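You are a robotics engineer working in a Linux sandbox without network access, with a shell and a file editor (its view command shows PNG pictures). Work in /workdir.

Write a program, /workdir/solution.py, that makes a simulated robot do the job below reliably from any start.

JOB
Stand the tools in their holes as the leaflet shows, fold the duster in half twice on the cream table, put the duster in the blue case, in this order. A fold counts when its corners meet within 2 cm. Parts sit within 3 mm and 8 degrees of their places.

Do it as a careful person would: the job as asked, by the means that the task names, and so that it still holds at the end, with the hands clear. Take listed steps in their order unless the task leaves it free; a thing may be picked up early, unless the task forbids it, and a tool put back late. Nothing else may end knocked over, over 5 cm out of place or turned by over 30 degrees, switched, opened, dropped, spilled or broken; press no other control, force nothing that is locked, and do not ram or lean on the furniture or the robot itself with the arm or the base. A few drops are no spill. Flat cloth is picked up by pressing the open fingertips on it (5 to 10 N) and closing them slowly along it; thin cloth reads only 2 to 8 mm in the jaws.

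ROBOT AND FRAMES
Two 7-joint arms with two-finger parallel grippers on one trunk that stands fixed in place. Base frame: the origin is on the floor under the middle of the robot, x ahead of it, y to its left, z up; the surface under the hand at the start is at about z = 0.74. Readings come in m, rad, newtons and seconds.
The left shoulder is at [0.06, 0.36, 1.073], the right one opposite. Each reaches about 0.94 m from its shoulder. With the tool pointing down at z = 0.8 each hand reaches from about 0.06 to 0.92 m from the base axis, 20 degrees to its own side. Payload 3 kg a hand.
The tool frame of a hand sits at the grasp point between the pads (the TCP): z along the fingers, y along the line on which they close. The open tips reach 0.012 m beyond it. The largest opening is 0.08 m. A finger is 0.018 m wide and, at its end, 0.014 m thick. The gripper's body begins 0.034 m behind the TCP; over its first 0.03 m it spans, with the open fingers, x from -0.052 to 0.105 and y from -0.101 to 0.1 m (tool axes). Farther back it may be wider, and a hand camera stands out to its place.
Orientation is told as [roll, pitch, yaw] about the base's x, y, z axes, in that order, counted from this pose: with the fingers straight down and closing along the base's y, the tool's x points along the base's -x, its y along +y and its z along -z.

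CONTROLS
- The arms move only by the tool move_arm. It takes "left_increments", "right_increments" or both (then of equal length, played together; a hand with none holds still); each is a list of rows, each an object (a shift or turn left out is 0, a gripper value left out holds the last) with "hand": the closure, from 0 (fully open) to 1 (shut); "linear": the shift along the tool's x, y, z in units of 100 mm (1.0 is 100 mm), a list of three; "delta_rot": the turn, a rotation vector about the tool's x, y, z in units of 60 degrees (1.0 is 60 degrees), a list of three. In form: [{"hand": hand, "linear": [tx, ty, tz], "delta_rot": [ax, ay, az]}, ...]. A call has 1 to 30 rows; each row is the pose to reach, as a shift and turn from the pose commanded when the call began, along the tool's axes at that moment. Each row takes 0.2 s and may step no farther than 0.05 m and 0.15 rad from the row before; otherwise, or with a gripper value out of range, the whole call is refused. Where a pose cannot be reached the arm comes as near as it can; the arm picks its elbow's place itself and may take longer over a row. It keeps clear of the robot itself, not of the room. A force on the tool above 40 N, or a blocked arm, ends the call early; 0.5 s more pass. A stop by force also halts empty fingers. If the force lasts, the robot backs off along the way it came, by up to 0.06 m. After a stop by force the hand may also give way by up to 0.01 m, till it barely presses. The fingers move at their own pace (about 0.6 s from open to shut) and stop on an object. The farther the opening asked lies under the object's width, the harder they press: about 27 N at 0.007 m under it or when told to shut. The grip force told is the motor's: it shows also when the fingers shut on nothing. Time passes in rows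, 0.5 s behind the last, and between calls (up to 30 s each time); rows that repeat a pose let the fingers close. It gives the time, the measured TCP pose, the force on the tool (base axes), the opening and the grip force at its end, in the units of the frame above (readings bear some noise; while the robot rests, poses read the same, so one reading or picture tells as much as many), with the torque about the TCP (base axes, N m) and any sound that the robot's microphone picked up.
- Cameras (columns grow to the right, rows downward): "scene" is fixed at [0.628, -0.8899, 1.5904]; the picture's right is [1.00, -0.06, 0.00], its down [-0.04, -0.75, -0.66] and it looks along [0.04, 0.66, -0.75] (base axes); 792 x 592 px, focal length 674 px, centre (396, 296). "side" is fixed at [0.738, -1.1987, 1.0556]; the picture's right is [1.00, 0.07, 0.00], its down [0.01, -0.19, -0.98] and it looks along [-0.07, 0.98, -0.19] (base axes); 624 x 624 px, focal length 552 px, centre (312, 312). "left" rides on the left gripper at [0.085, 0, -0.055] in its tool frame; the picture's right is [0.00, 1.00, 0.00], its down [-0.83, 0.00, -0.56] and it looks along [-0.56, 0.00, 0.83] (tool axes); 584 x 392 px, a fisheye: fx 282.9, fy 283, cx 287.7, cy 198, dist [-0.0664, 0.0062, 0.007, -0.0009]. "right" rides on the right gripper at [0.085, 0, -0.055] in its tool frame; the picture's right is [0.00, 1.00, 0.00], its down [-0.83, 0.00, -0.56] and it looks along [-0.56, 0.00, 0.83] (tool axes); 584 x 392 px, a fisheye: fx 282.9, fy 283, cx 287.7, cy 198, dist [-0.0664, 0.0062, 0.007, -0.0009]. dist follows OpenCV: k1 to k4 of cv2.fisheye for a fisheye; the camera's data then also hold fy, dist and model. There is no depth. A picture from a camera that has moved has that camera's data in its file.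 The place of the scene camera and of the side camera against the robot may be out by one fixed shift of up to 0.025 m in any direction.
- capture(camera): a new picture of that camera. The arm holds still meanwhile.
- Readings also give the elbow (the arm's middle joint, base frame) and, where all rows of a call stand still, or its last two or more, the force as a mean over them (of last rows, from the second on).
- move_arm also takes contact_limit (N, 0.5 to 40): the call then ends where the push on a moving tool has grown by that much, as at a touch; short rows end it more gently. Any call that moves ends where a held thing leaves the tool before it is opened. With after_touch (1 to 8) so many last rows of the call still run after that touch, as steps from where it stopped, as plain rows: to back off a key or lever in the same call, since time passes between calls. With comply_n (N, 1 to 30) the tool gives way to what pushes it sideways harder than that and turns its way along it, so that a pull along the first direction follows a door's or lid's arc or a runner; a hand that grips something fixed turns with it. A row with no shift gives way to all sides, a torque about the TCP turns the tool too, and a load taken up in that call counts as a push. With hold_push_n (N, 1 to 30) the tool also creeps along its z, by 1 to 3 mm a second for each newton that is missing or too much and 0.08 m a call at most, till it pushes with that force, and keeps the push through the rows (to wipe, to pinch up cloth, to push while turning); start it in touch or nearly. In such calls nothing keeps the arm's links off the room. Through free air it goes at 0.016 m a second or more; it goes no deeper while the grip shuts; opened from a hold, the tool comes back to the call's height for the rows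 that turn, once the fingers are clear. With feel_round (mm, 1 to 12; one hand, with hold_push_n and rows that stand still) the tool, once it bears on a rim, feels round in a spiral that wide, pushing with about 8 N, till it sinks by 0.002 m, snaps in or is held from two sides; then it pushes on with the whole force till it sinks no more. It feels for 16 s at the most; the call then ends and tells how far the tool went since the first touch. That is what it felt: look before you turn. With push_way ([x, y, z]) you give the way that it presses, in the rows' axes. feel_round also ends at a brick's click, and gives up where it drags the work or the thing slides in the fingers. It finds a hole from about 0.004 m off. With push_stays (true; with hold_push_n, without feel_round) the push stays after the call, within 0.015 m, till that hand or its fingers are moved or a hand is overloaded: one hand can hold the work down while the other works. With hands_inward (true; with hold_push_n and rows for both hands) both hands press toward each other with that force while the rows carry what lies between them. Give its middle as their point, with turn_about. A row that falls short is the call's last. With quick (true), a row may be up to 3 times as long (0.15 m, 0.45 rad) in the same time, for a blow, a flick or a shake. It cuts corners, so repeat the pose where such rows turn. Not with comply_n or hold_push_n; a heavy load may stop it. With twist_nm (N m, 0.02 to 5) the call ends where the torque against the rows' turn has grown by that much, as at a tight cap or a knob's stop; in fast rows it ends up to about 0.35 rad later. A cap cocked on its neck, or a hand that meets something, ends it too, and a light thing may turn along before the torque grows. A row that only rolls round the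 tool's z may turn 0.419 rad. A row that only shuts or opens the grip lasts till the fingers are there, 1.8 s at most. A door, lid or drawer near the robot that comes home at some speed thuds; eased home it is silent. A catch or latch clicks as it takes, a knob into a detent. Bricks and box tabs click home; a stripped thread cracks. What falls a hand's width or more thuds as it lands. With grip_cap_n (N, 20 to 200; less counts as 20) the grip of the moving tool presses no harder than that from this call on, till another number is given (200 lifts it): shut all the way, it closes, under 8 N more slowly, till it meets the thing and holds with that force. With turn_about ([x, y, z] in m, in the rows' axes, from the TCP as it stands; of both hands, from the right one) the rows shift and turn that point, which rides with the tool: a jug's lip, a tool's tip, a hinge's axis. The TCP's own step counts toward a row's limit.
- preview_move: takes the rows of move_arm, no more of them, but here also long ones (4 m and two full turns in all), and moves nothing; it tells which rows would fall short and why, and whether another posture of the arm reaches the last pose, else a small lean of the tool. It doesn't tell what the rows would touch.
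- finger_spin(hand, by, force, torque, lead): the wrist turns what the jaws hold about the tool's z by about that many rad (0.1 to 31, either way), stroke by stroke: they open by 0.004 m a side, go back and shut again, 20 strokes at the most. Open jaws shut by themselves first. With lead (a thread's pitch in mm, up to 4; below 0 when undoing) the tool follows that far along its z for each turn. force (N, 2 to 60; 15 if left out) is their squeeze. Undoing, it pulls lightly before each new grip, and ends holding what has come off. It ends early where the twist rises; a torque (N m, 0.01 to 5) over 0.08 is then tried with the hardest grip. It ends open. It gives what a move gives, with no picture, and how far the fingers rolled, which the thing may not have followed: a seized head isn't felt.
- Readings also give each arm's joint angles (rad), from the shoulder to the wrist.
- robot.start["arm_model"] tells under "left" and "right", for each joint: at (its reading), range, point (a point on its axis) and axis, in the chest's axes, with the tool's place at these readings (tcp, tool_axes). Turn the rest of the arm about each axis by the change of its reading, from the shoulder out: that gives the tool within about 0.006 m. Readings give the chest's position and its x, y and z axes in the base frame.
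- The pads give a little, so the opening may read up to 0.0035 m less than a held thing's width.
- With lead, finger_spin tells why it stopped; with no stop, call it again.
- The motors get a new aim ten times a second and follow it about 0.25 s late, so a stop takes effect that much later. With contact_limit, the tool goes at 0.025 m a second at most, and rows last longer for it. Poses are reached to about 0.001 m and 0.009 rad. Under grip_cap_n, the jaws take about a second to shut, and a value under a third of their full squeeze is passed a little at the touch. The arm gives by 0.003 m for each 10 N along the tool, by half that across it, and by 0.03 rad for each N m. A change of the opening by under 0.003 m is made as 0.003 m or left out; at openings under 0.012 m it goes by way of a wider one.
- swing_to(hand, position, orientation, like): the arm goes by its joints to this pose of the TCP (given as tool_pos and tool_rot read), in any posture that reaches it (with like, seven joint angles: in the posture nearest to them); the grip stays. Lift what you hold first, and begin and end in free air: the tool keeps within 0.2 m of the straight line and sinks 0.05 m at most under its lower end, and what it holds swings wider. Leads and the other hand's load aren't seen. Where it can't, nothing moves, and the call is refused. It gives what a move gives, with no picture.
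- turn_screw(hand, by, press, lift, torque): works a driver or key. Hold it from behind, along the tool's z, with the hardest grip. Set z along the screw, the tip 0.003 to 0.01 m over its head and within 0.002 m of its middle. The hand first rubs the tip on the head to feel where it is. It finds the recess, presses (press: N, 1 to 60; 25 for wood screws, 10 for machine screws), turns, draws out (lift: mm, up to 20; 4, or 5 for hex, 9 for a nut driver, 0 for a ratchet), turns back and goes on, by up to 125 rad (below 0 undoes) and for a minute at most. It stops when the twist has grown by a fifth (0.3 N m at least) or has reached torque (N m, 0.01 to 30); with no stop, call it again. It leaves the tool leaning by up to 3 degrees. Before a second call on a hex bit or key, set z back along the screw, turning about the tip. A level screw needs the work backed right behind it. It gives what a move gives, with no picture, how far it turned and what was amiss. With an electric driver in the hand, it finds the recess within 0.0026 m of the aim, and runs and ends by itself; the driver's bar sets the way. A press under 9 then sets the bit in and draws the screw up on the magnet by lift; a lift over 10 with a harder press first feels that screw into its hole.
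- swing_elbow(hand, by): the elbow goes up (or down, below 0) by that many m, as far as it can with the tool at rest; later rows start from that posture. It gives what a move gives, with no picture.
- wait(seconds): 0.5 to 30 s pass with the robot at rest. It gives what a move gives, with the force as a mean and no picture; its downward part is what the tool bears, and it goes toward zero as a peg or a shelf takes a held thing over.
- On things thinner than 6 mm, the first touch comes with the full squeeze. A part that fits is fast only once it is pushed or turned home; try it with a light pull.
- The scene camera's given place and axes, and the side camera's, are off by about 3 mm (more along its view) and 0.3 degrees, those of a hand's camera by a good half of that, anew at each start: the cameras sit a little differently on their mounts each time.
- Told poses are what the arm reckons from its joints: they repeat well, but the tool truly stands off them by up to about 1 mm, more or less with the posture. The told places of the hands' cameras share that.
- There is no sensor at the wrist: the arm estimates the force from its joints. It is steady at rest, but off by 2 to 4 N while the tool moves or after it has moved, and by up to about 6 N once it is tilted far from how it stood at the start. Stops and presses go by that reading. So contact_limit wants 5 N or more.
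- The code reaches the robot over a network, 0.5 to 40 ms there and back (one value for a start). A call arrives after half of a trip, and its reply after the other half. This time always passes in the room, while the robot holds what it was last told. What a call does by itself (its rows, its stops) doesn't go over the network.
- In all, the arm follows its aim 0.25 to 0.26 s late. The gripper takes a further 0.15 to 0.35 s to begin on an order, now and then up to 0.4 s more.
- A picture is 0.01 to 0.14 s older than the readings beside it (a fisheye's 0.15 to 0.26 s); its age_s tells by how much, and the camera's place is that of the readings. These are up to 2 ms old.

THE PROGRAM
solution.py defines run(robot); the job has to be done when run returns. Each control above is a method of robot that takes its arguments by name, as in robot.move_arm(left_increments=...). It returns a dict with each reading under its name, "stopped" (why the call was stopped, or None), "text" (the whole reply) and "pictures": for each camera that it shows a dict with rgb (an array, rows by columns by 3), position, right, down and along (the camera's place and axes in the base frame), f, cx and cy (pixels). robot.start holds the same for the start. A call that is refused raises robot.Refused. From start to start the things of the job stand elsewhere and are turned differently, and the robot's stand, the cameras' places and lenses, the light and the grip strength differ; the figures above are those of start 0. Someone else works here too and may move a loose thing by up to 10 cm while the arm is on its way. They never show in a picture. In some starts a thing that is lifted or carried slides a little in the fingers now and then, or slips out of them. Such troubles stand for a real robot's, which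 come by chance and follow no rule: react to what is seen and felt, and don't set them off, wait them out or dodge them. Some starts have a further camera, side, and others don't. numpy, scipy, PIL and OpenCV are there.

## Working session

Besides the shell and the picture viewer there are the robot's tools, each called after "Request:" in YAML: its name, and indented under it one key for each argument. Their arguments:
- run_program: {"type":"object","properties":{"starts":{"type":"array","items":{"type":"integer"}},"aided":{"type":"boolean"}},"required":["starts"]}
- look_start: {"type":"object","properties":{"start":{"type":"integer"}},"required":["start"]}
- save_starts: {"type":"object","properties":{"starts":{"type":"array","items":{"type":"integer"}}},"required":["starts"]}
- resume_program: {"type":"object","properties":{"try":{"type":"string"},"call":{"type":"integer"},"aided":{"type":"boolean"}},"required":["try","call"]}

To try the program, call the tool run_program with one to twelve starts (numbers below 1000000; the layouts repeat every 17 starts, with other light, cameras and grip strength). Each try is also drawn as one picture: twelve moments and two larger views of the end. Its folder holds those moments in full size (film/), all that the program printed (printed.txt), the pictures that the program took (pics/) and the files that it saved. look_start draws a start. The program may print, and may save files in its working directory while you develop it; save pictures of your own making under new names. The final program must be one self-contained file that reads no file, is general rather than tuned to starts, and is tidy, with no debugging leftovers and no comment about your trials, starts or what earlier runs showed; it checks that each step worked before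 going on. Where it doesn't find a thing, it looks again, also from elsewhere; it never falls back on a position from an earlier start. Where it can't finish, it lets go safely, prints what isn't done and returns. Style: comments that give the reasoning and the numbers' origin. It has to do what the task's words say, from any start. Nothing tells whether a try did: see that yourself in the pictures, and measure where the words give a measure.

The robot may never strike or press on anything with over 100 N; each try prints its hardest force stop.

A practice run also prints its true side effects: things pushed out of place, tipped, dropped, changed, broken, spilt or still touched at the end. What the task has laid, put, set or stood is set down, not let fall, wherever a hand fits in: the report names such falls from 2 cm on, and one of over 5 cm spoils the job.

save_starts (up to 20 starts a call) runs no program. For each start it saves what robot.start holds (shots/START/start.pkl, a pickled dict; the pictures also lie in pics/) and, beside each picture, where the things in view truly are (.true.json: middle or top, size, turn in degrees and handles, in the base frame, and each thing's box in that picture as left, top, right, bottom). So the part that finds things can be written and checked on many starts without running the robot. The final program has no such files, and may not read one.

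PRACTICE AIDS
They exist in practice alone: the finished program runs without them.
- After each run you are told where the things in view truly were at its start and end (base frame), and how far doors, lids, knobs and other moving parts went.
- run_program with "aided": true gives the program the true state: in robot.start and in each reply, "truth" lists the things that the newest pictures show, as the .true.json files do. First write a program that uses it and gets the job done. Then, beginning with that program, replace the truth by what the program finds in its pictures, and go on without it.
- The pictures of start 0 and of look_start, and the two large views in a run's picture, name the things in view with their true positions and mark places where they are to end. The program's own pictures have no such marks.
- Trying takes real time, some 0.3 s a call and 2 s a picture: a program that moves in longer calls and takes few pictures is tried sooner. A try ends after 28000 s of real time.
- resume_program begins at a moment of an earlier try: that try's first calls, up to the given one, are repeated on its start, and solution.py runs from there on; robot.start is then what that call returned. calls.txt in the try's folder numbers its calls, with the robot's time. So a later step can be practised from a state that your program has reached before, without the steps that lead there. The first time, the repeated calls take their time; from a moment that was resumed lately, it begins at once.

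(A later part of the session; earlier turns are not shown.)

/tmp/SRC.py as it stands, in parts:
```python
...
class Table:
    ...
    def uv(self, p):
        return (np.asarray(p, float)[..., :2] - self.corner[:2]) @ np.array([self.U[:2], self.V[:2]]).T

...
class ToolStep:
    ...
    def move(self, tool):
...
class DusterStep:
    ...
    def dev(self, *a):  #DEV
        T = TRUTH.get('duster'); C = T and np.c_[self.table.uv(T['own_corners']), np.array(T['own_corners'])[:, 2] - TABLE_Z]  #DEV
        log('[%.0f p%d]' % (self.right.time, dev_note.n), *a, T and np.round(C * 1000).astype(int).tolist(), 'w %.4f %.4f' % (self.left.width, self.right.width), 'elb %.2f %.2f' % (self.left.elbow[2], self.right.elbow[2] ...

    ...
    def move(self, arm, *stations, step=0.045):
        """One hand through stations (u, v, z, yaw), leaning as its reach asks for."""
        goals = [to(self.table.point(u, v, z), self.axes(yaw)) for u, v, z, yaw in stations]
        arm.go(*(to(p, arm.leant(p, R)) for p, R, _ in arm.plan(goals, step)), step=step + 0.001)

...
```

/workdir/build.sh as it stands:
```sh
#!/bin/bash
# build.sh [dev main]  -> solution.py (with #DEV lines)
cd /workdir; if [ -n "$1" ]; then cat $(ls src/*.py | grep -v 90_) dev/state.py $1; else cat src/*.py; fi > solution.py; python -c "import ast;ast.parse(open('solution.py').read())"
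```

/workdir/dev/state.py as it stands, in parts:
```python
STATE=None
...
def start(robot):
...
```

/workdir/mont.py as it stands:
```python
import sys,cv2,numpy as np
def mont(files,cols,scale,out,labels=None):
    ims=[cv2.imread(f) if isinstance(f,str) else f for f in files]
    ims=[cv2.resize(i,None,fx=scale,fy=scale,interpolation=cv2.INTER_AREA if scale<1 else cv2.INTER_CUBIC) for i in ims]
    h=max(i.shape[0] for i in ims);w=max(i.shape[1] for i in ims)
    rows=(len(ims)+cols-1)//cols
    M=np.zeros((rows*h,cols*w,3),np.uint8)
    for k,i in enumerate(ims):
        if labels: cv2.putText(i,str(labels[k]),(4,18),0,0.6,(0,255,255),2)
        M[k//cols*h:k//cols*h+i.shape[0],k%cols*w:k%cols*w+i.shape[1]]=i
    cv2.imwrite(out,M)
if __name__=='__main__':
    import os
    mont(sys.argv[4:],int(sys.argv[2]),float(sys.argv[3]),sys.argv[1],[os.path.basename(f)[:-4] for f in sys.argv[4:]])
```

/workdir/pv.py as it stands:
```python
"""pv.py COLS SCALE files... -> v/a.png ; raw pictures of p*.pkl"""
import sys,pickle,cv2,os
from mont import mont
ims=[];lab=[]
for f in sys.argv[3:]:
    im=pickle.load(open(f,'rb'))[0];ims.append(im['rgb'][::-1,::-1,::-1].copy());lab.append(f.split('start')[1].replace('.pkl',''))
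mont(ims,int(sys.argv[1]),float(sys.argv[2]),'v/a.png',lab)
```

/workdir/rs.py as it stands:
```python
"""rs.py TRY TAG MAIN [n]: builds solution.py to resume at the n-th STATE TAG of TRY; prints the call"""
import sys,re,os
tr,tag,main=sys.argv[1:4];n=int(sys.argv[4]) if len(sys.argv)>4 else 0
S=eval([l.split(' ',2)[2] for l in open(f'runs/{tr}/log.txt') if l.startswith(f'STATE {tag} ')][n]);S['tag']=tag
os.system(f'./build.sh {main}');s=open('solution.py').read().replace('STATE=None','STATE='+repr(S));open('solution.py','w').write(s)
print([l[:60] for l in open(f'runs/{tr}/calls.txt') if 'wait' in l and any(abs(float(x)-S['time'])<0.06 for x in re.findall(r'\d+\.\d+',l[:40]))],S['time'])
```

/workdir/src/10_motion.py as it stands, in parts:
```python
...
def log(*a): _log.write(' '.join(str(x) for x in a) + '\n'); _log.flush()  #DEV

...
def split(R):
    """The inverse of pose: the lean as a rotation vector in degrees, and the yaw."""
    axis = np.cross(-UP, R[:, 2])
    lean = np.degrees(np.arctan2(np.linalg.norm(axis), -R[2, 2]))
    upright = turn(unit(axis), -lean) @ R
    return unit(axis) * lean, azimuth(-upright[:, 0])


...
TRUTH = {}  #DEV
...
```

```bash
cd /workdir; cat > lg.sh <<'E'
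#!/bin/bash
# lg.sh RUN START [width]: the log after the tools
awk '/^STATE tools/{f=1;next} f||!h' h=$(grep -c '^STATE tools' runs/$1_start$2/log.txt) runs/$1_start$2/log.txt | grep -v -E '^STATE|^case fit' | sed -E 's/ +/ /g; s/stopped in row [0-9]+ \([a-z]+ hand\): //; s/; the commanded.*//; s/time: [0-9.]+$//; /^(left|right)_/d' | cut -c1-${3:-200}
E
chmod +x lg.sh; grep -h -E 'seated|FINAL|SETBACK [0-9]' runs/028_start*/log.txt | cut -c1-100; for s in 45 48 42 43; do echo == $s; ./lg.sh 028 $s; done
```

```text
SETBACK 218 the tommy bar has slipped out
SETBACK 244 the tommy bar is not where it seemed to be
SETBACK 267 the tommy bar is not where it seemed to be
SETBACK 291 the tommy bar is not where it seemed to be
seated ['1.00', '0.03', '0.87', '1.00', '1.00', '0.15']
FINAL ['drill chuck', 'tommy bar']
seated ['1.00', '0.64', '0.83', '1.00', '1.00', '0.38']
FINAL ['tommy bar']
seated ['1.00', '0.07', '0.79', '1.00', '1.00', '0.13']
FINAL ['drill chuck', 'tommy bar']
SETBACK 136 the brass arbor has slipped out
seated ['1.00', '0.18', '0.73', '1.00', '1.00', '0.20']
FINAL ['drill chuck', 'tommy bar']
seated ['1.00', '0.15', '0.73', '1.00', '1.00', '0.20']
FINAL ['drill chuck', 'tommy bar']
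SETBACK 128 the brass arbor has slipped out
seated ['1.00', '0.32', '0.99', '1.00', '1.00', '0.33']
FINAL ['drill chuck', 'tommy bar']
== 45
[297 p34] look area 0.21 [[318, 314, 15], [415, 304, 1], [447, 214, 1], [314, 256, 16]] w 0.0801 0.0795 elb 1.38 1.30
[305 p34] grab [0.368 0.258] 0.7624 [[318, 314, 15], [415, 304, 1], [447, 214, 1], [314, 256, 16]] w 0.0801 0.0073 elb 1.38 1.21
slide plan (-0.0935, -0.03, 0, 0, 21, 21)
wall 0.0039 [ 0.3 3.7 -1.9]
slid 0.0039 [-4. 6.7 4.4] [-0.0019 0.0008 0.0003]
case at [0.4535 0.149 ] 0.6917744868610498 expected [0.455 0.15 ] 334 s
[338 p36] look area 0.15 [[122, 507, 14], [127, 515, 1], [145, 386, 11], [90, 449, 9]] w 0.0801 0.0199 elb 1.38 1.25
[349 p36] grab [0.17 0.428] 0.7617 [[122, 507, 14], [127, 515, 1], [145, 386, 11], [90, 449, 9]] w 0.0801 0.0081 elb 1.38 1.15
[365 p37] look area 0.24 [[124, 266, 19], [120, 338, 19], [132, 376, 1], [44, 437, 2]] w 0.0801 0.0798 elb 1.38 1.35
[377] ! left p [0.5568 0.0556 0.7526] off [ 0. -0.0003 0.0002] ang 0.1 q [ 0.323 0.672 0.206 2.04 -0.295 0.459 1.625] F [ 0.8 -2.9 0.3] the force on the tool passed its limit at 40 N (the readings are
[378] ! left p [0.5576 0.0556 0.7527] off [0.0008 0. 0.0001] ang 0.3 q [ 0.323 0.674 0.206 2.042 -0.295 0.452 1.625] F [ 0.4 -1.9 0.6] the force on the tool passed its limit at 40 N (the readings are 
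[378 p37] pinch left [0.1249 0.288 ] yaw 95 touch 0.7524 [[124, 266, 19], [120, 338, 19], [132, 376, 1], [44, 437, 2]] w 0.0188 0.0798 elb 1.27 1.38
[395 p38] look area 0.49 [[-124, 201, 90], [91, 126, 1], [274, 220, 1], [109, 156, 1]] w 0.0017 0.0798 elb 1.39 1.35
kite [0.27 0.221] 0.3885809136294167
[411 p38] pinch right [0.206 0.274] yaw 13 touch 0.7535 [[-124, 201, 90], [91, 126, 1], [274, 220, 1], [109, 156, 1]] w 0.0017 0.0028 elb 1.39 1.24
[428 p39] look area 0.55 [[-75, 307, 52], [81, 116, 2], [326, 281, 1], [149, 187, 1]] w 0.0017 0.0798 elb 1.34 1.36
[445 p39] pinch right [0.0855 0.1339] yaw 83 touch 0.7535 [[-75, 307, 52], [81, 116, 2], [326, 281, 1], [149, 187, 1]] w 0.0017 0.0020 elb 1.34 1.31
[452 p39] hung [ 0.0313 -0.0357] [ 0.2909 -0.0365] [[-75, 307, 52], [81, 116, 2], [326, 281, 1], [149, 187, 1]] w 0.0017 0.0020 elb 1.36 1.37
[469 p40] look area 0.98 [[35, 377, 14], [320, 399, 11], [342, 107, 5], [48, 91, 1]] w 0.0798 0.0798 elb 1.35 1.35
[472 p41] look area 1.02 [[35, 377, 14], [320, 399, 11], [342, 107, 5], [48, 91, 1]] w 0.0798 0.0798 elb 1.35 1.25
[479 p41] grab [0.188 0.242] 0.7604 [[35, 377, 14], [320, 399, 11], [342, 107, 5], [48, 91, 1]] w 0.0798 0.0000 elb 1.35 1.25
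SETBACK the hand did not get hold of the duster
== 48
[269 p29] look area 0.23 [[324, 269, 1], [418, 253, 1], [440, 137, 1], [325, 145, 24]] w 0.0800 0.0797 elb 1.38 1.25
[280 p29] grab [0.408 0.174] 0.7613 [[324, 269, 1], [418, 253, 1], [440, 137, 1], [325, 145, 24]] w 0.0800 0.0070 elb 1.38 1.21
slide plan (-0.0935, -0.03, 0, 0, 20, 20)
wall 0.0038 [ 0.2 -0.3 -0.5]
slid 0.0038 [-1.1 2.5 -0.1] [-0.0012 0.0024 -0.0006]
case at [0.4523 0.1527] 1.4300875047424597 expected [0.455 0.15 ] 309 s
[314 p31] look area 0.20 [[89, 452, 1], [120, 500, 1], [167, 391, 1], [76, 355, 20]] w 0.0800 0.0198 elb 1.38 1.24
[321 p31] grab [0.116 0.44 ] 0.7619 [[89, 452, 1], [120, 500, 1], [167, 391, 1], [76, 355, 20]] w 0.0800 0.0070 elb 1.38 1.10
[338 p32] look area 0.21 [[94, 472, 4], [107, 510, 1], [106, 391, 1], [108, 331, 19]] w 0.0800 0.0797 elb 1.38 1.35
[358 p32] pinch left [0.1126 0.3537] yaw 77 touch 0.7714 [[94, 472, 4], [107, 510, 1], [106, 391, 1], [108, 331, 19]] w 0.0029 0.0797 elb 1.22 1.35
[374 p33] look area 0.56 [[131, 170, 1], [261, 173, 2], [94, 182, 7], [-104, 201, 88]] w 0.0026 0.0797 elb 1.36 1.33
kite [0.26 0.174] 0.3782036113476893
[391 p33] pinch right [0.206 0.238] yaw 7 touch 0.7538 [[131, 170, 1], [261, 173, 2], [94, 182, 7], [-104, 201, 88]] w 0.0026 0.0035 elb 1.36 1.24
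[405 p34] look area 0.57 [[149, 169, 1], [298, 269, 1], [82, 97, 11], [-55, 307, 53]] w 0.0026 0.0800 elb 1.32 1.35
[421 p34] pinch right [0.0849 0.1138] yaw 81 touch 0.7537 [[149, 169, 1], [298, 269, 1], [82, 97, 11], [-55, 307, 53]] w 0.0026 0.0032 elb 1.32 1.31
[428 p34] hung [ 0.0302 -0.0353] [ 0.2901 -0.0361] [[149, 169, 1], [298, 269, 1], [82, 97, 11], [-55, 307, 53]] w 0.0019 0.0038 elb 1.32 1.36
[445 p35] look area 0.94 [[77, 98, 1], [355, 122, 2], [347, 398, 26], [59, 389, 22]] w 0.0797 0.0800 elb 1.39 1.34
[448 p36] look area 0.98 [[77, 98, 1], [355, 122, 2], [347, 398, 26], [59, 389, 22]] w 0.0797 0.0800 elb 1.39 1.23
[455 p36] grab [0.208 0.252] 0.7598 [[77, 98, 1], [355, 122, 2], [347, 398, 26], [59, 389, 22]] w 0.0797 0.0000 elb 1.39 1.23
SETBACK the hand did not get hold of the duster
== 42
[313 p29] look area 0.31 [[338, 300, 9], [420, 272, 1], [459, 182, 1], [324, 123, 9]] w 0.0800 0.0800 elb 1.38 1.34
[320 p29] grab [0.45 0.192] 0.7605 [[338, 300, 9], [420, 272, 1], [459, 182, 1], [324, 123, 9]] w 0.0800 0.0016 elb 1.38 1.24
[323] ! right p [ 0.6472 -0.3848 1.0873] off [ 0.0299 -0.4505 -0.0627] ang 6.0 q [-1.173 0.286 1.232 1.881 -0.291 1.178 -0.347] F [ 2.4 -0.1 1.8] the held thing left the tool
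SETBACK the right arm did not get where it should
== 43
[224 p29] look area 0.18 [[362, 281, 1], [451, 254, 1], [484, 159, 49], [347, 191, 10]] w 0.0800 0.0800 elb 1.38 1.31
[234 p29] grab [0.394 0.198] 0.7604 [[362, 281, 1], [451, 254, 1], [484, 159, 49], [347, 191, 10]] w 0.0800 0.0062 elb 1.38 1.25
slide plan (-0.0935, -0.03, 0, 0, 21, 21)
wall 0.004 [-1.3 -1.2 1.3]
slid 0.004 [-4.3 3.2 0. ] [-0.0016 0.0008 0.0001]
case at [0.4523 0.1498] 1.058622892873359 expected [0.455 0.15 ] 263 s
[267 p31] look area 0.12 [[115, 520, 4], [125, 544, 1], [197, 441, 1], [122, 435, 27]] w 0.0800 0.0198 elb 1.38 1.29
[277 p31] grab [0.132 0.414] 0.7602 [[115, 520, 4], [125, 544, 1], [197, 441, 1], [122, 435, 27]] w 0.0800 0.0084 elb 1.38 1.16
[293 p32] look area 0.16 [[134, 530, 1], [117, 459, 1], [134, 435, 1], [60, 473, 15]] w 0.0800 0.0798 elb 1.38 1.37
[313 p32] pinch left [0.1077 0.4131] yaw -65 touch 0.7616 [[134, 530, 1], [117, 459, 1], [134, 435, 1], [60, 473, 15]] w 0.0060 0.0798 elb 1.25 1.38
SETBACK the duster is not in the picture
SETBACK the duster is not in the picture
```

```bash
cd /workdir; for s in 40 51; do echo == $s; ./lg.sh 028 $s 175 | grep -v 'passed its limit'; done; grep -h -B1 "slipped out" runs/028_start*/log.txt | grep '!' | cut -c1-100,180-260; tail -22 runs/028_start43/calls.txt | tr '\n' ';'
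```

```text
== 40
[328 p46] look area 0.18 [[341, 331, 5], [427, 310, 1], [478, 246, 28], [324, 214, 5]] w 0.0800 0.0798 elb 1.38 1.36
[335 p46] grab [0.394 0.252] 0.7614 [[341, 331, 5], [427, 310, 1], [478, 246, 28], [324, 214, 5]] w 0.0800 0.0050 elb 1.38 1.27
slide plan (-0.0935, -0.03, 0, 0, 40, 40)
wall 0.0039 [-1.3 1.5 1.5]
slid 0.0039 [-3. 3.3 -0.3] [-0.0002 -0.0005 -0.0006]
case at [0.4547 0.1498] 0.671490029338969 expected [0.455 0.15 ] 370 s
[375 p48] look area 0.12 [[123, 530, 1], [175, 496, 17], [221, 482, 5], [98, 427, 2]] w 0.0800 0.0199 elb 1.38 1.37
[384 p48] grab [0.142 0.432] 0.7634 [[123, 530, 1], [175, 496, 17], [221, 482, 5], [98, 427, 2]] w 0.0800 0.0037 elb 1.38 1.25
[400 p49] look area 0.22 [[103, 436, 1], [147, 503, 1], [147, 351, 19], [78, 463, 18]] w 0.0800 0.0796 elb 1.38 1.40
[417 p49] pinch left [0.1382 0.375 ] yaw 94 touch 0.7703 [[103, 436, 1], [147, 503, 1], [147, 351, 19], [78, 463, 18]] w 0.0024 0.0796 elb 1.25 1.39
[433 p50] look area 0.42 [[264, 129, 1], [91, 172, 6], [-123, 201, 81], [130, 90, 13]] w 0.0024 0.0796 elb 1.37 1.39
kite [0.26 0.132] 0.3833116361287727
[450 p50] pinch right [0.218 0.202] yaw 0 touch 0.7532 [[264, 129, 1], [91, 172, 6], [-123, 201, 81], [130, 90, 13]] w 0.0024 0.0022 elb 1.37 1.32
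[464 p51] look area 0.57 [[326, 265, 1], [86, 97, 8], [-73, 311, 44], [173, 177, 6]] w 0.0024 0.0800 elb 1.34 1.40
[472] ! right p [ 0.3335 -0.1863 0.7519] off [0.0003 0.0003 0.0004] ang 0.3 q [ 0.536 0.321 -0.052 2.876 -0.316 -0.061 0.22 ] F [-0.1 0.3 1. ] the force on the tool passed its
[473] ! right p [ 0.3334 -0.1861 0.7516] off [-0.0001 0.0002 -0.0003] ang 0.1 q [ 0.541 0.323 -0.056 2.876 -0.316 -0.061 0.22 ] F [-1. 1.4 0.4] the force on the tool passed it
[473 p51] pinch right [0.0884 0.1105] yaw 78 touch 0.7515 [[326, 265, 1], [86, 97, 8], [-73, 311, 44], [173, 177, 6]] w 0.0024 0.0021 elb 1.34 1.35
[478] ! left p [ 0.1992 -0.2399 1.0512] off [0.0136 0.0118 0.0012] ang 3.6 q [0.386 0.136 0.944 2.138 0.208 0.585 0.403] F [ 9.9 -11.2 -0.7] 
[479] ! left p [ 0.1997 -0.2403 1.0463] off [0.0106 0.0079 0.1863] ang 3.6 q [0.391 0.148 0.939 2.143 0.194 0.571 0.41 ] F [ 10.4 -13.2 -3.6] 
[479 p51] hung [ 0.0319 -0.0219] [ 0.2873 -0.0397] [[326, 265, 1], [86, 97, 8], [-73, 311, 44], [173, 177, 6]] w 0.0024 0.0033 elb 1.38 1.39
[497 p52] look area 0.47 [[292, 157, 8], [294, 377, 29], [22, 424, 23], [198, 292, 1]] w 0.0800 0.0800 elb 1.36 1.40
[500 p53] look area 0.52 [[292, 157, 8], [294, 377, 29], [22, 424, 23], [198, 292, 1]] w 0.0800 0.0800 elb 1.36 1.36
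[507 p53] grab [0.22 0.316] 0.7722 [[292, 157, 8], [294, 377, 29], [22, 424, 23], [198, 292, 1]] w 0.0800 0.0021 elb 1.36 1.29
[523 p54] look area 0.18 [[157, 306, 27], [113, 382, 13], [139, 296, 29], [60, 248, 1]] w 0.0800 0.0800 elb 1.36 1.40
[538] ! left p [ 0.4185 -0.0597 0.7529] off [-0.0008 0.0014 0.0006] ang 0.4 q [ 0.654 0.614 0.182 2.152 -0.272 0.403 1.738] F [-3.9 2.7 -1.3] the force on the tool passed its 
[540 p54] pinch left [0.0613 0.2599] yaw 84 touch 0.7523 [[157, 306, 27], [113, 382, 13], [139, 296, 29], [60, 248, 1]] w 0.0019 0.0800 elb 1.28 1.39
[555 p55] look area 0.48 [[58, 189, 1], [270, 203, 1], [130, 156, 1], [-121, 202, 73]] w 0.0019 0.0800 elb 1.37 1.39
kite [0.2627 0.199 ] 0.38063711650068377
[573 p55] pinch right [0.206 0.258] yaw 10 touch 0.7533 [[58, 189, 1], [270, 203, 1], [130, 156, 1], [-121, 202, 73]] w 0.0019 0.0037 elb 1.37 1.31
[588 p56] look area 0.58 [[85, 107, 9], [283, 270, 1], [176, 173, 1], [-70, 311, 37]] w 0.0019 0.0800 elb 1.34 1.40
[595] ! right p [ 0.3387 -0.1789 0.7518] off [-0.0002 -0.0001 -0.0001] ang 0.0 q [ 0.492 0.332 -0.042 2.836 -0.503 -0.028 0.323] F [-1.9 1.2 0.3] the force on the tool passed 
[596] ! right p [ 0.3394 -0.1792 0.7518] off [ 0.0007 -0.0003 0. ] ang 0.2 q [ 0.489 0.333 -0.04 2.836 -0.503 -0.031 0.321] F [-0.3 0.3 3.2] the force on the tool passed its l
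[596 p56] pinch right [0.0869 0.1199] yaw 81 touch 0.7519 [[85, 107, 9], [283, 270, 1], [176, 173, 1], [-70, 311, 37]] w 0.0019 0.0318 elb 1.34 1.35
SETBACK the right hand does not hold the duster
== 51
[308 p34] look area 0.18 [[360, 280, 1], [451, 253, 1], [483, 158, 49], [346, 191, 10]] w 0.0799 0.0799 elb 1.38 1.28
[318 p34] grab [0.386 0.194] 0.7615 [[360, 280, 1], [451, 253, 1], [483, 158, 49], [346, 191, 10]] w 0.0799 0.0073 elb 1.38 1.20
slide plan (0.0, -0.1175, 0, 0, 55, 55)
wall 0.004 [1.6 0. 1.9]
slid 0.0096 [-6.9 4.3 8. ] [-0.003 0.002 -0.0001]
case [ 0.693 -0.4269 0. ] 332 0.7430365085601807
case at [0.4141 0.1428] 18.645195973689056 expected [0.455 0.15 ] 364 s
slide plan (-0.0935, -0.03, 0, 0, 5, 5)
wall 0.004 [-2. -2.2 1.4]
slid 0.004 [-2.8 1.9 0.8] [-0.0003 0.001 -0.0001]
case at [0.4539 0.1532] 1.559518466639588 expected [0.455 0.15 ] 377 s
[382 p39] look area 0.11 [[73, 459, 1], [136, 538, 1], [201, 430, 1], [116, 440, 23]] w 0.0799 0.0198 elb 1.38 1.29
[392 p39] grab [0.162 0.45 ] 0.7614 [[73, 459, 1], [136, 538, 1], [201, 430, 1], [116, 440, 23]] w 0.0799 0.0086 elb 1.38 1.12
[409 p40] look area 0.10 [[87, 394, 1], [158, 441, 1], [185, 423, 1], [84, 430, 20]] w 0.0799 0.0799 elb 1.38 1.37
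[430 p40] pinch left [0.1309 0.3919] yaw 95 touch 0.7606 [[87, 394, 1], [158, 441, 1], [185, 423, 1], [84, 430, 20]] w 0.0069 0.0799 elb 1.17 1.35
[447 p41] look area 0.07 [[-120, 234, -87], [-61, 187, -56], [-95, 140, -62], [-68, 231, 2]] w 0.0040 0.0799 elb 1.35 1.36
kite [-0.014 0.208] 0.12374408014621373
[456 p42] look area 0.09 [[-22, 264, -79], [-17, 171, -46], [-16, 140, -61], [6, 235, 13]] w 0.0799 0.0799 elb 1.40 1.38
[469 p42] pinch right [0.05 0.2041] yaw -5 touch 0.7568 [[-22, 264, -79], [-17, 171, -46], [-16, 140, -61], [6, 235, 13]] w 0.0799 0.0040 elb 1.40 1.31
[485 p43] look area 0.29 [[94, 295, 23], [122, 348, 25], [153, 340, 39], [105, 418, 1]] w 0.0799 0.0799 elb 1.40 1.38
[501 p43] pinch left [0.0896 0.3195] yaw -74 touch 0.7717 [[94, 295, 23], [122, 348, 25], [153, 340, 39], [105, 418, 1]] w 0.0023 0.0799 elb 1.22 1.35
[518 p44] look area 0.35 [[-89, 200, 87], [76, 172, 18], [206, 229, 1], [64, 145, 1]] w 0.0023 0.0799 elb 1.35 1.36
kite [0.2024 0.2288] 0.3236771360987212
[526 p45] look area 0.22 [[-25, 197, -193], [65, 162, 22], [206, 229, 1], [64, 146, 1]] w 0.0799 0.0799 elb 1.40 1.38
[536] ! right p [ 0.5965 -0.2087 0.7532] off [-0.0004 0.0009 -0.0002] ang 0.4 q [-0.096 0.651 0.326 2.126 -0.478 0.436 1.489] F [-0.5 -0.8 0.7] the force on the tool passed it
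[538 p45] pinch right [0.1901 0.2301] yaw -5 touch 0.7534 [[-25, 197, -193], [65, 162, 22], [206, 229, 1], [64, 146, 1]] w 0.0799 0.0026 elb 1.40 1.28
[555 p46] look area 0.32 [[58, 75, 5], [144, 262, 1], [112, 459, 1], [123, 186, 1]] w 0.0799 0.0799 elb 1.40 1.38
[568] ! left p [ 0.4174 -0.2215 0.7521] off [ 0.0001 -0.0004 -0.0002] ang 0.1 q [ 0.801 0.895 0.244 1.604 -0.304 0.679 -1.297] F [-0.6 0.3 0.9] the force on the tool passed it
[571 p46] pinch left [0.0716 0.0952] yaw -98 touch 0.7523 [[58, 75, 5], [144, 262, 1], [112, 459, 1], [123, 186, 1]] w 0.0076 0.0799 elb 1.21 1.35
[588 p47] look area 0.31 [[-86, 200, 80], [17, 254, 5], [136, 74, 7], [46, 221, 1]] w 0.0036 0.0799 elb 1.35 1.37
kite [0.1307 0.069 ] 0.2852570596754261
[597 p48] look area 0.10 [[-22, 145, -259], [-18, 260, -35], [136, 71, 4], [14, 243, 1]] w 0.0795 0.0799 elb 1.40 1.38
[607] ! right p [ 0.434 -0.263 0.7538] off [-0.0008 -0.001 0.001 ] ang 0.5 q [-0.045 0.386 0.162 2.672 -0.607 0.106 1.773] F [-0.5 0.6 0.9] the force on the tool passed its li
[608] ! right p [ 0.4352 -0.2622 0.753 ] off [ 0.0012 0.0008 -0.0008] ang 0.2 q [-0.042 0.389 0.161 2.669 -0.609 0.105 1.775] F [-0.2 0.8 -1.2] the force on the tool passed it
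[608 p48] pinch right [0.1125 0.0793] yaw -16 touch 0.7528 [[-22, 145, -259], [-18, 260, -35], [136, 71, 4], [14, 243, 1]] w 0.0795 0.0620 elb 1.40 1.33
SETBACK no corner of the duster was found
[617 p49] look area 0.09 [[-23, 144, -259], [-18, 260, -35], [136, 71, 4], [14, 243, 1]] w 0.0795 0.0799 elb 1.40 1.31
[628 p49] grab [0.034 0.108] 0.7609 [[-23, 144, -259], [-18, 260, -35], [136, 71, 4], [14, 243, 1]] w 0.0795 0.0040 elb 1.40 1.34
[644 p50] look area 0.17 [[141, 201, 6], [139, 325, 19], [157, 386, 24], [136, 360, 20]] w 0.0795 0.0799 elb 1.40 1.38
[658] ! left p [ 0.5591 -0.1786 0.7519] off [ 0. 0.0004 -0.0001] ang 0.5 q [ 0.822 1.025 0.002 1.314 -0.002 0.803 -1.346] F [-0.9 1.2 3.5] the force on the tool passed its lim
[660 p50] pinch left [0.1417 0.2253] yaw -79 touch 0.7520 [[141, 201, 6], [139, 325, 19], [157, 386, 24], [136, 360, 20]] w 0.0026 0.0799 elb 1.17 1.35
[676 p51] look area 0.31 [[-86, 197, 70], [23, 240, 2], [192, 140, 14], [73, 278, 1]] w 0.0026 0.0799 elb 1.35 1.37
kite [0.178 0.139] 0.3045882692055138
[685 p52] look area 0.20 [[-36, 223, -200], [23, 240, 3], [189, 149, 15], [73, 278, 1]] w 0.0799 0.0799 elb 1.39 1.38
[694] ! right p [ 0.5218 -0.2499 0.7531] off [ 0.0003 -0.0001 0. ] ang 0.2 q [-0.093 0.504 0.246 2.412 -0.466 0.267 1.323] F [ 0.2 -0.8 -0.8] the force on the tool passed its 
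[696 p52] pinch right [0.166 0.1485] yaw 2 touch 0.7531 [[-36, 223, -200], [23, 240, 3], [189, 149, 15], [73, 278, 1]] w 0.0799 0.0026 elb 1.39 1.31
[713 p53] look area 0.38 [[34, 110, 1], [160, 200, 8], [113, 476, 2], [153, 217, 22]] w 0.0799 0.0799 elb 1.39 1.38
[726] ! left p [ 0.412 -0.1888 0.7522] off [ 0.0008 -0.0011 0.0001] ang 0.1 q [ 1.129 0.805 -0.133 1.758 0.175 0.59 -1.623] F [-0.9 0.4 0.9] the force on the tool passed its l
[729 p53] pinch left [0.0439 0.1153] yaw -99 touch 0.7521 [[34, 110, 1], [160, 200, 8], [113, 476, 2], [153, 217, 22]] w 0.0036 0.0799 elb 1.23 1.35
[746 p54] look area 0.22 [[-115, 200, 70], [-21, 147, -47], [190, 173, 1], [11, 207, 8]] w 0.0036 0.0799 elb 1.34 1.37
kite [0.1865 0.174 ] 0.3093353944326668
[755 p55] look area 0.14 [[-29, 211, -206], [-2, 119, -53], [179, 178, 1], [6, 208, 7]] w 0.0795 0.0799 elb 1.39 1.38
[766] ! right p [ 0.5384 -0.2271 0.753 ] off [-0.0011 0.0003 -0.0002] ang 0.3 q [-0.127 0.55 0.318 2.332 -0.536 0.325 1.241] F [ 0.2 -0.6 2.2] the force on the tool passed its
[768 p55] pinch right [0.1622 0.1766] yaw 11 touch 0.7532 [[-29, 211, -206], [-2, 119, -53], [179, 178, 1], [6, 208, 7]] w 0.0795 0.0026 elb 1.39 1.30
[784 p56] look area 0.31 [[118, 88, 13], [173, 196, 2], [110, 461, 1], [124, 211, 1]] w 0.0795 0.0799 elb 1.39 1.38
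[798] ! left p [ 0.4393 -0.2423 0.7521] off [-0.0015 -0.0006 -0.0002] ang 0.5 q [ 1.251 0.986 -0.3 1.44 0.36 0.771 -1.021] F [-0.2 0.7 2.5] the force on the tool passed its li
[800] ! left p [ 0.4397 -0.2431 0.7522] off [ 0.0004 -0.0008 0.0001] ang 0.2 q [ 1.248 0.988 -0.297 1.438 0.358 0.771 -1.019] F [0.3 0.6 0.9] the force on the tool passed its 
[800 p56] pinch left [0.1023 0.0967] yaw -60 touch 0.7523 [[118, 88, 13], [173, 196, 2], [110, 461, 1], [124, 211, 1]] w 0.0036 0.0799 elb 1.18 1.35
[816 p57] look area 0.37 [[-105, 200, 85], [76, 96, 1], [213, 125, 5], [23, 218, 6]] w 0.0036 0.0799 elb 1.34 1.37
kite [0.21 0.128] 0.3367090600645606
[826 p58] look area 0.27 [[-28, 223, -171], [77, 97, 1], [213, 125, 5], [23, 218, 2]] w 0.0795 0.0799 elb 1.39 1.38
[836] ! right p [ 0.5316 -0.2878 0.7529] off [-0.0004 -0.0011 0.0001] ang 0.3 q [-0.272 0.525 0.328 2.393 -0.59 0.295 1.637] F [-1. -0.7 0.8] the force on the tool passed its 
[838] ! right p [ 0.5328 -0.2869 0.7531] off [0.0012 0.0009 0.0002] ang 0.0 q [-0.271 0.527 0.328 2.389 -0.586 0.298 1.635] F [-0.3 -1.5 0.1] the force on the tool passed its 
[838 p58] pinch right [0.1989 0.1292] yaw -15 touch 0.7528 [[-28, 223, -171], [77, 97, 1], [213, 125, 5], [23, 218, 2]] w 0.0795 0.0023 elb 1.40 1.31
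SETBACK no corner of the duster was found
[218] ! right p [ 0.5242 -0.0454  0.867 ] off [ 0.0003  0.0003 -0.0183] ang 0.3 q [ 0.447  0.314  0.d): the held thing left the tool; the commanded pose is now the measured one
[136] ! right p [0.6873 0.0842 0.8849] off [ 0.0004 -0.0003  0.0003] ang 0.2 q [ 0.572  0.927  0.07  the held thing left the tool; the commanded pose is now the measured one
[128] ! right p [ 0.7644 -0.1049  0.877 ] off [-0.0002  0.      0.001 ] ang 0.3 q [ 0.127  0.881  0.d): the held thing left the tool; the commanded pose is now the measured one
174 293.1 s capture;175 295.7 s move_arm;176 296.5 s swing_elbow;177 300.2 s move_arm;178 301.1 s move_arm;179 303.3 s move_arm;180 312.6 s move_arm;181 317.7 s move_arm;182 319.2 s wait;183 324.3 s move_arm;184 326.4 s move_arm;185 327.4 s wait;186 327.4 s capture;187 330.3 s move_arm;188 331.8 s move_arm;189 332.6 s swing_elbow;190 333.9 s move_arm;191 334.9 s wait;192 334.9 s capture;193 337.8 s move_arm;194 338.5 s move_arm;195 339.3 s swing_elbow;
```

```bash
cd /workdir; python pv.py 3 0.9 runs/028_start43/p03[1-4].pkl runs/028_start45/p03[6-9].pkl runs/028_start45/p040.pkl
```

```text
(no output)
```

View /workdir/v/a.png

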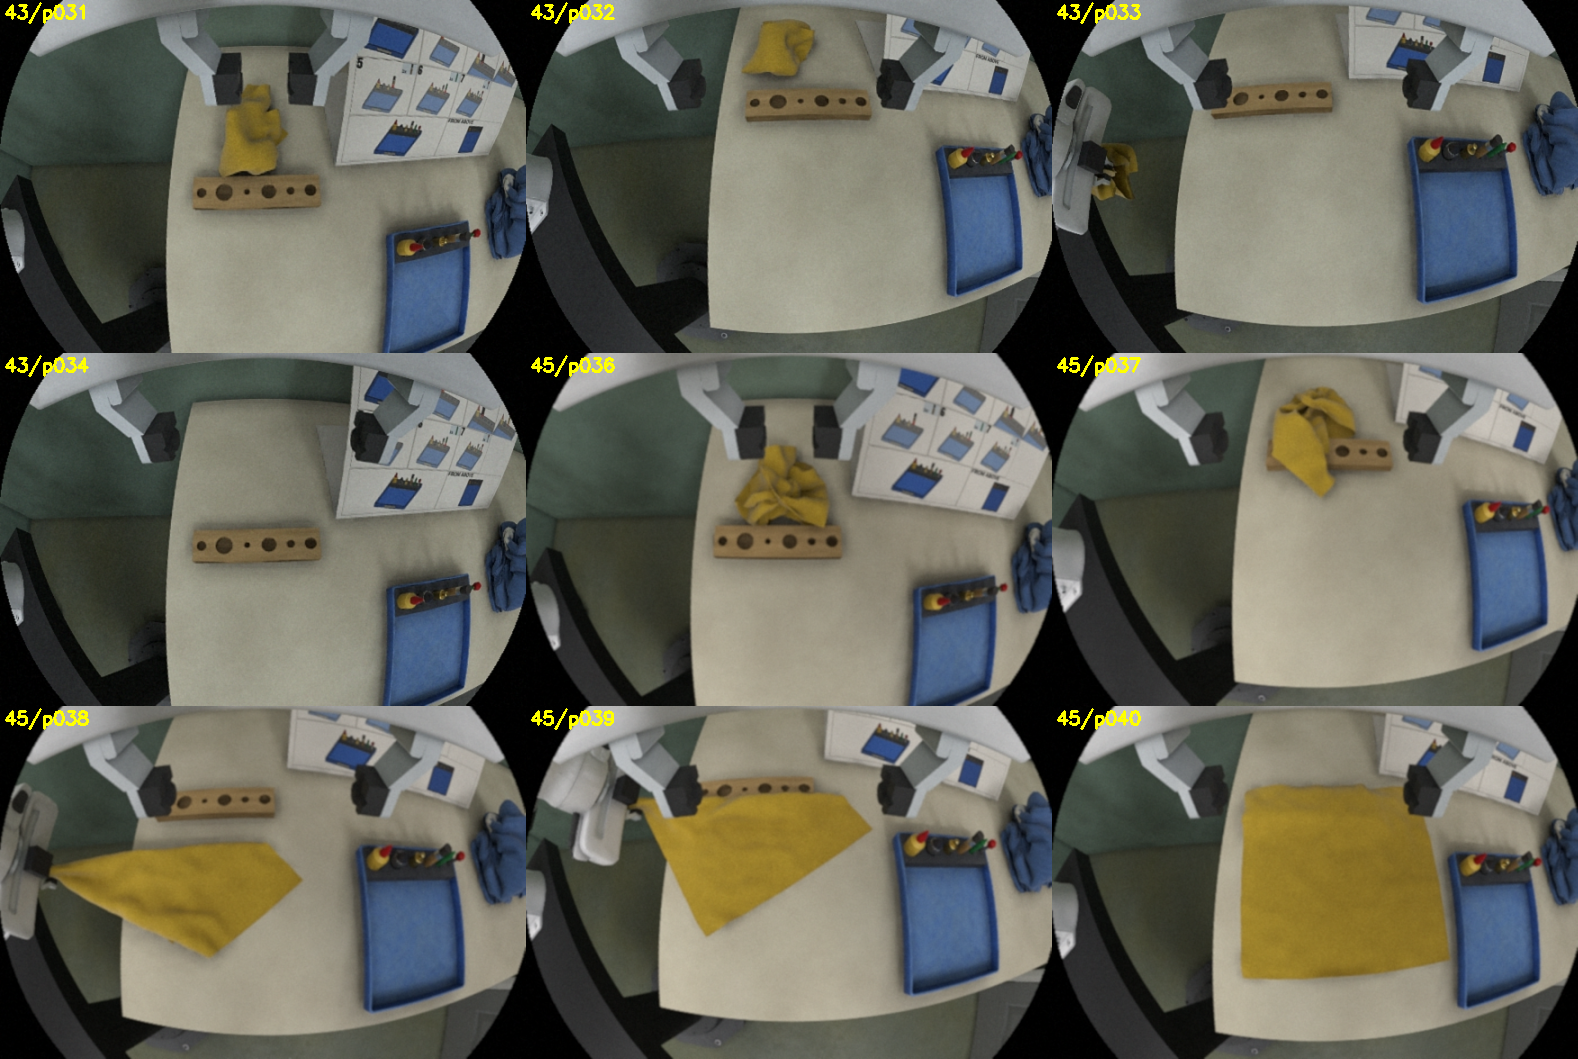

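```bash
cd /workdir; python pv.py 4 0.68 runs/028_start51/p04[67].pkl runs/028_start51/p05[013467].pkl runs/028_start4[023]/$(printf p028.pkl) runs/028_start51/p034.pkl
```

```text
(no output)
```

View /workdir/v/a.png

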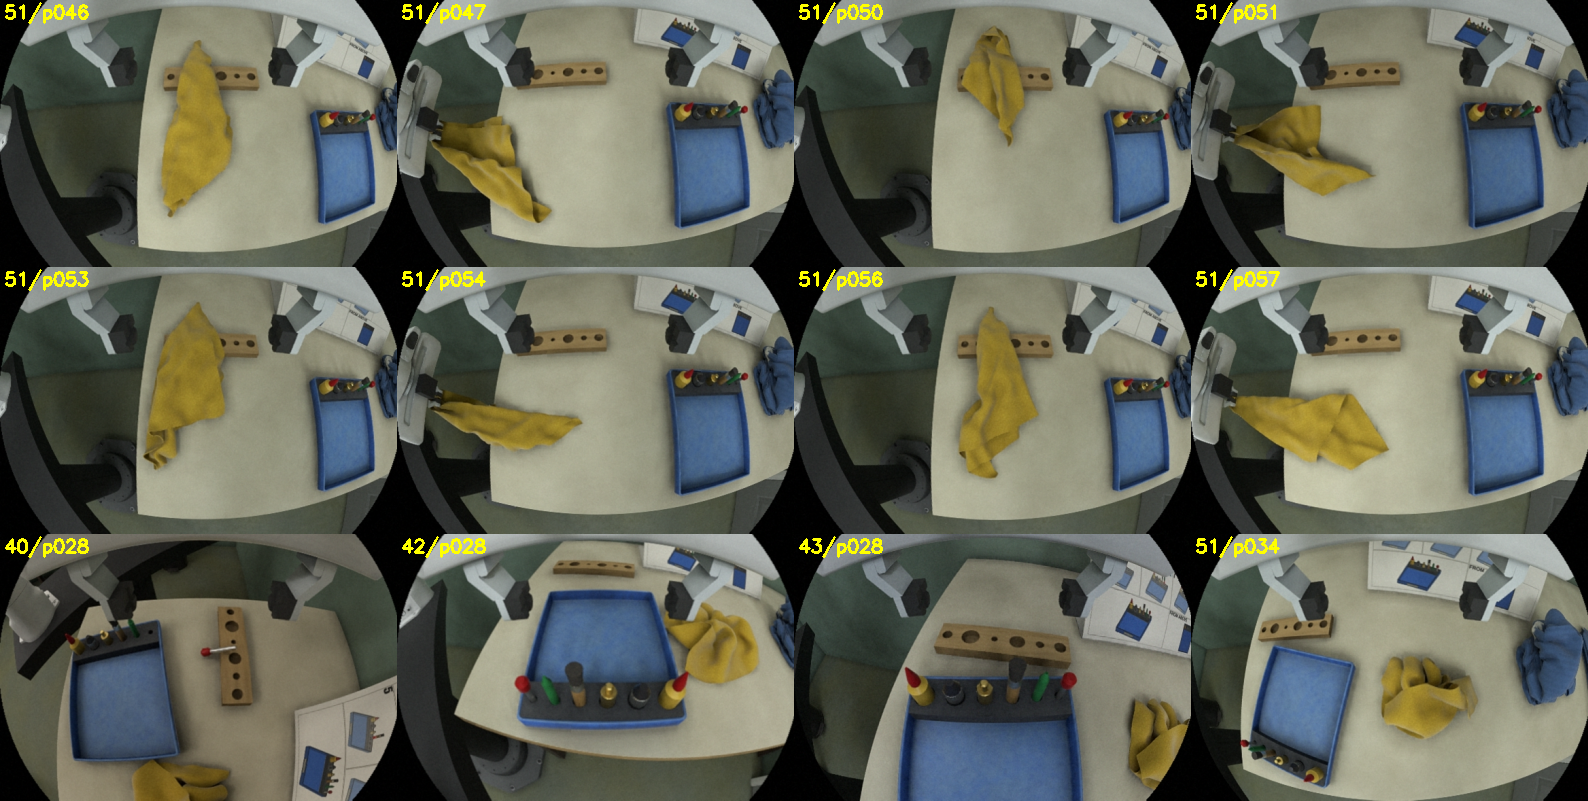

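```bash
cd /workdir; grep -n -E ' (56[5-9]|57[0-9])\.' runs/028_start51/calls.txt | cut -d: -f2 | tr '\n' ';'
cat > dev/m4.py <<'E'

def shot(b,D,tag):
    r=b.robot.capture(camera='scene');TRUTH.update({t['name']:t for t in r['truth']});D.dev(tag,D.table.uv(D.left.p),D.left.p[2],split(D.left.R),D.left.joints)
def run(robot):
    b,D,tag=start(robot);arm=D.left
    shot(b,D,'a')
    for st in [(*D.table.uv(arm.p), 0.95, 0), (0.12, 0.17, 1.19, 0), (0.28, 0.15, 1.17, 0),(0.28, 0.15, 1.12, 0),(0.12,0.17,0.98,0), (-0.05, 0.19, 0.84, 0), (-0.11, 0.2, 0.82, 0)]:
        D.move(arm,st,step=0.03);shot(b,D,'s')
E
python rs.py 028_start51 room dev/m4.py
```

```text
281 566.8 s move_arm;282 568.5 s move_arm;283 571.4 s move_arm;284 577.4 s move_arm;285 578.9 s wait;['201 378.4 s wait\n'] 378.4
```

Request:
resume_program:
  try: "028_start51"
  call: 283
  aided: true

```text
start 51: the program crashed; ended at 571 s after 1 calls; force stops 2, the hardest at 40 N; side effects: wiper is still touched; picture: runs/029_start51/film.png
truly, at the start (base frame, m): blue case middle [0.539, -0.242, 0.753], turned 122.0 degrees; oiler middle [0.638, 0.034, 0.778], turned -115.0 degrees; drill chuck middle [0.712, -0.083, 0.766], turned 164.0 degrees; brass arbor middle [0.765, -0.104, 0.767], turned 131.0 degrees; chip brush middle [0.583, -0.033, 0.787], turned -45.0 degrees; marking crayon middle [0.677, -0.127, 0.781], turned -45.0 degrees; tommy bar middle [0.631, -0.081, 0.778], turned -45.0 degrees; duster middle [0.742, -0.396, 0.761], its own corners [[0.752, -0.294, 0.741], [0.797, -0.377, 0.741], [0.753, -0.467, 0.789], [0.679, -0.347, 0.75]], 22% lying open; cream table top [0.993, -0.47, 0.74], turned -45.0 degrees; blue case inside top [0.558, -0.23, 0.744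], turned 122.0 degrees; tool block middle [0.641, -0.091, 0.749], turned -45.0 degrees
truly, at the end (base frame, m): blue case middle [0.729, -0.448, 0.753], turned -43.0 degrees; oiler middle [0.738, -0.329, 0.784], turned 31.0 degrees; drill chuck middle [0.765, -0.354, 0.772], turned 128.0 degrees; brass arbor middle [0.789, -0.377, 0.773], turned -91.0 degrees; chip brush middle [0.811, -0.398, 0.787], turned 71.0 degrees; marking crayon middle [0.831, -0.416, 0.781], turned 51.0 degrees; tommy bar middle [0.85, -0.434, 0.778], turned 39.0 degrees; duster middle [0.552, -0.142, 0.756], its own corners [[0.394, -0.234, 0.749], [0.586, -0.154, 0.741], [0.703, 0.007, 0.741], [0.518, -0.193, 0.741]], 33% lying open; cream table top [0.993, -0.47, 0.74], turned -45.0 degrees; blue case inside top [0.714, -0.465, 0.744], turned -43.0 degrees; tool block middle [0.638, -0.094, 0.749], turned -44.0 degrees; blue work t-shirt middle [1.004, -0.569, 0.784], its own corners (two of the hem, then the upper outer ends) [[0.944, -0.64, 0.743], [0.999, -0.549, 0.742], [1.034, -0.714, 0.752], [0.914, -0.575, 0.741]], the middle of its top edge [1.103, -0.515, 0.745], 12% lying open
Traceback (most recent call last):
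  File "solution.py", line 1428, in run
    shot(b,D,'a')
    ~~~~^^^^^^^^^
  File "solution.py", line 1425, in shot
    r=b.robot.capture(camera='scene');TRUTH.update({t['name']:t for t in r['truth']});D.dev(tag,D.table.uv(D.left.p),D.left.p[2],split(D.left.R),D.left.joints)
                                                                                      ~~~~~^^^^^^^^^^^^^^^^^^^^^^^^^^^^^^^^^^^^^^^^^^^^^^^^^^^^^^^^^^^^^^^^^^^^
  File "solution.py", line 1244, in dev
    log('[%.0f p%d]' % (self.right.time, dev_note.n), *a, T and np.round(C * 1000).astype(int).tolist(), 'w %.4f %.4f' % (self.left.width, self.right.width), 'elb %.2f %.2f' % (self.left.elbow[2], self.right.elbow[2]))  #DEV
                                         ^^^^^^^^^^
AttributeError: 'function' object has no attribute 'n'
```

```bash
cd /workdir; d=$(ls -d runs/029*); cut -c1-260 $d/log.txt; ls $d/pics | head -30; python - <<E
import cv2,glob,numpy as np
fs=sorted(glob.glob('$d/pics/*scene.png'))[-8:]
im=[cv2.resize(cv2.imread(f),(396,296)) for f in fs];cv2.imwrite('v/a.png',np.vstack([np.hstack(im[:4]),np.hstack(im[4:8])]))
E
```

```text
330_scene.json
330_scene.pngTraceback (most recent call last):
  File "<stdin>", line 3, in <module>
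    return _nx.concatenate(arrs, 1, dtype=dtype, casting=casting)
           ~~~~~~~~~~~~~~~^^^^^^^^^^^^^^^^^^^^^^^^^^^^^^^^^^^^^^^
ValueError: need at least one array to concatenate
```

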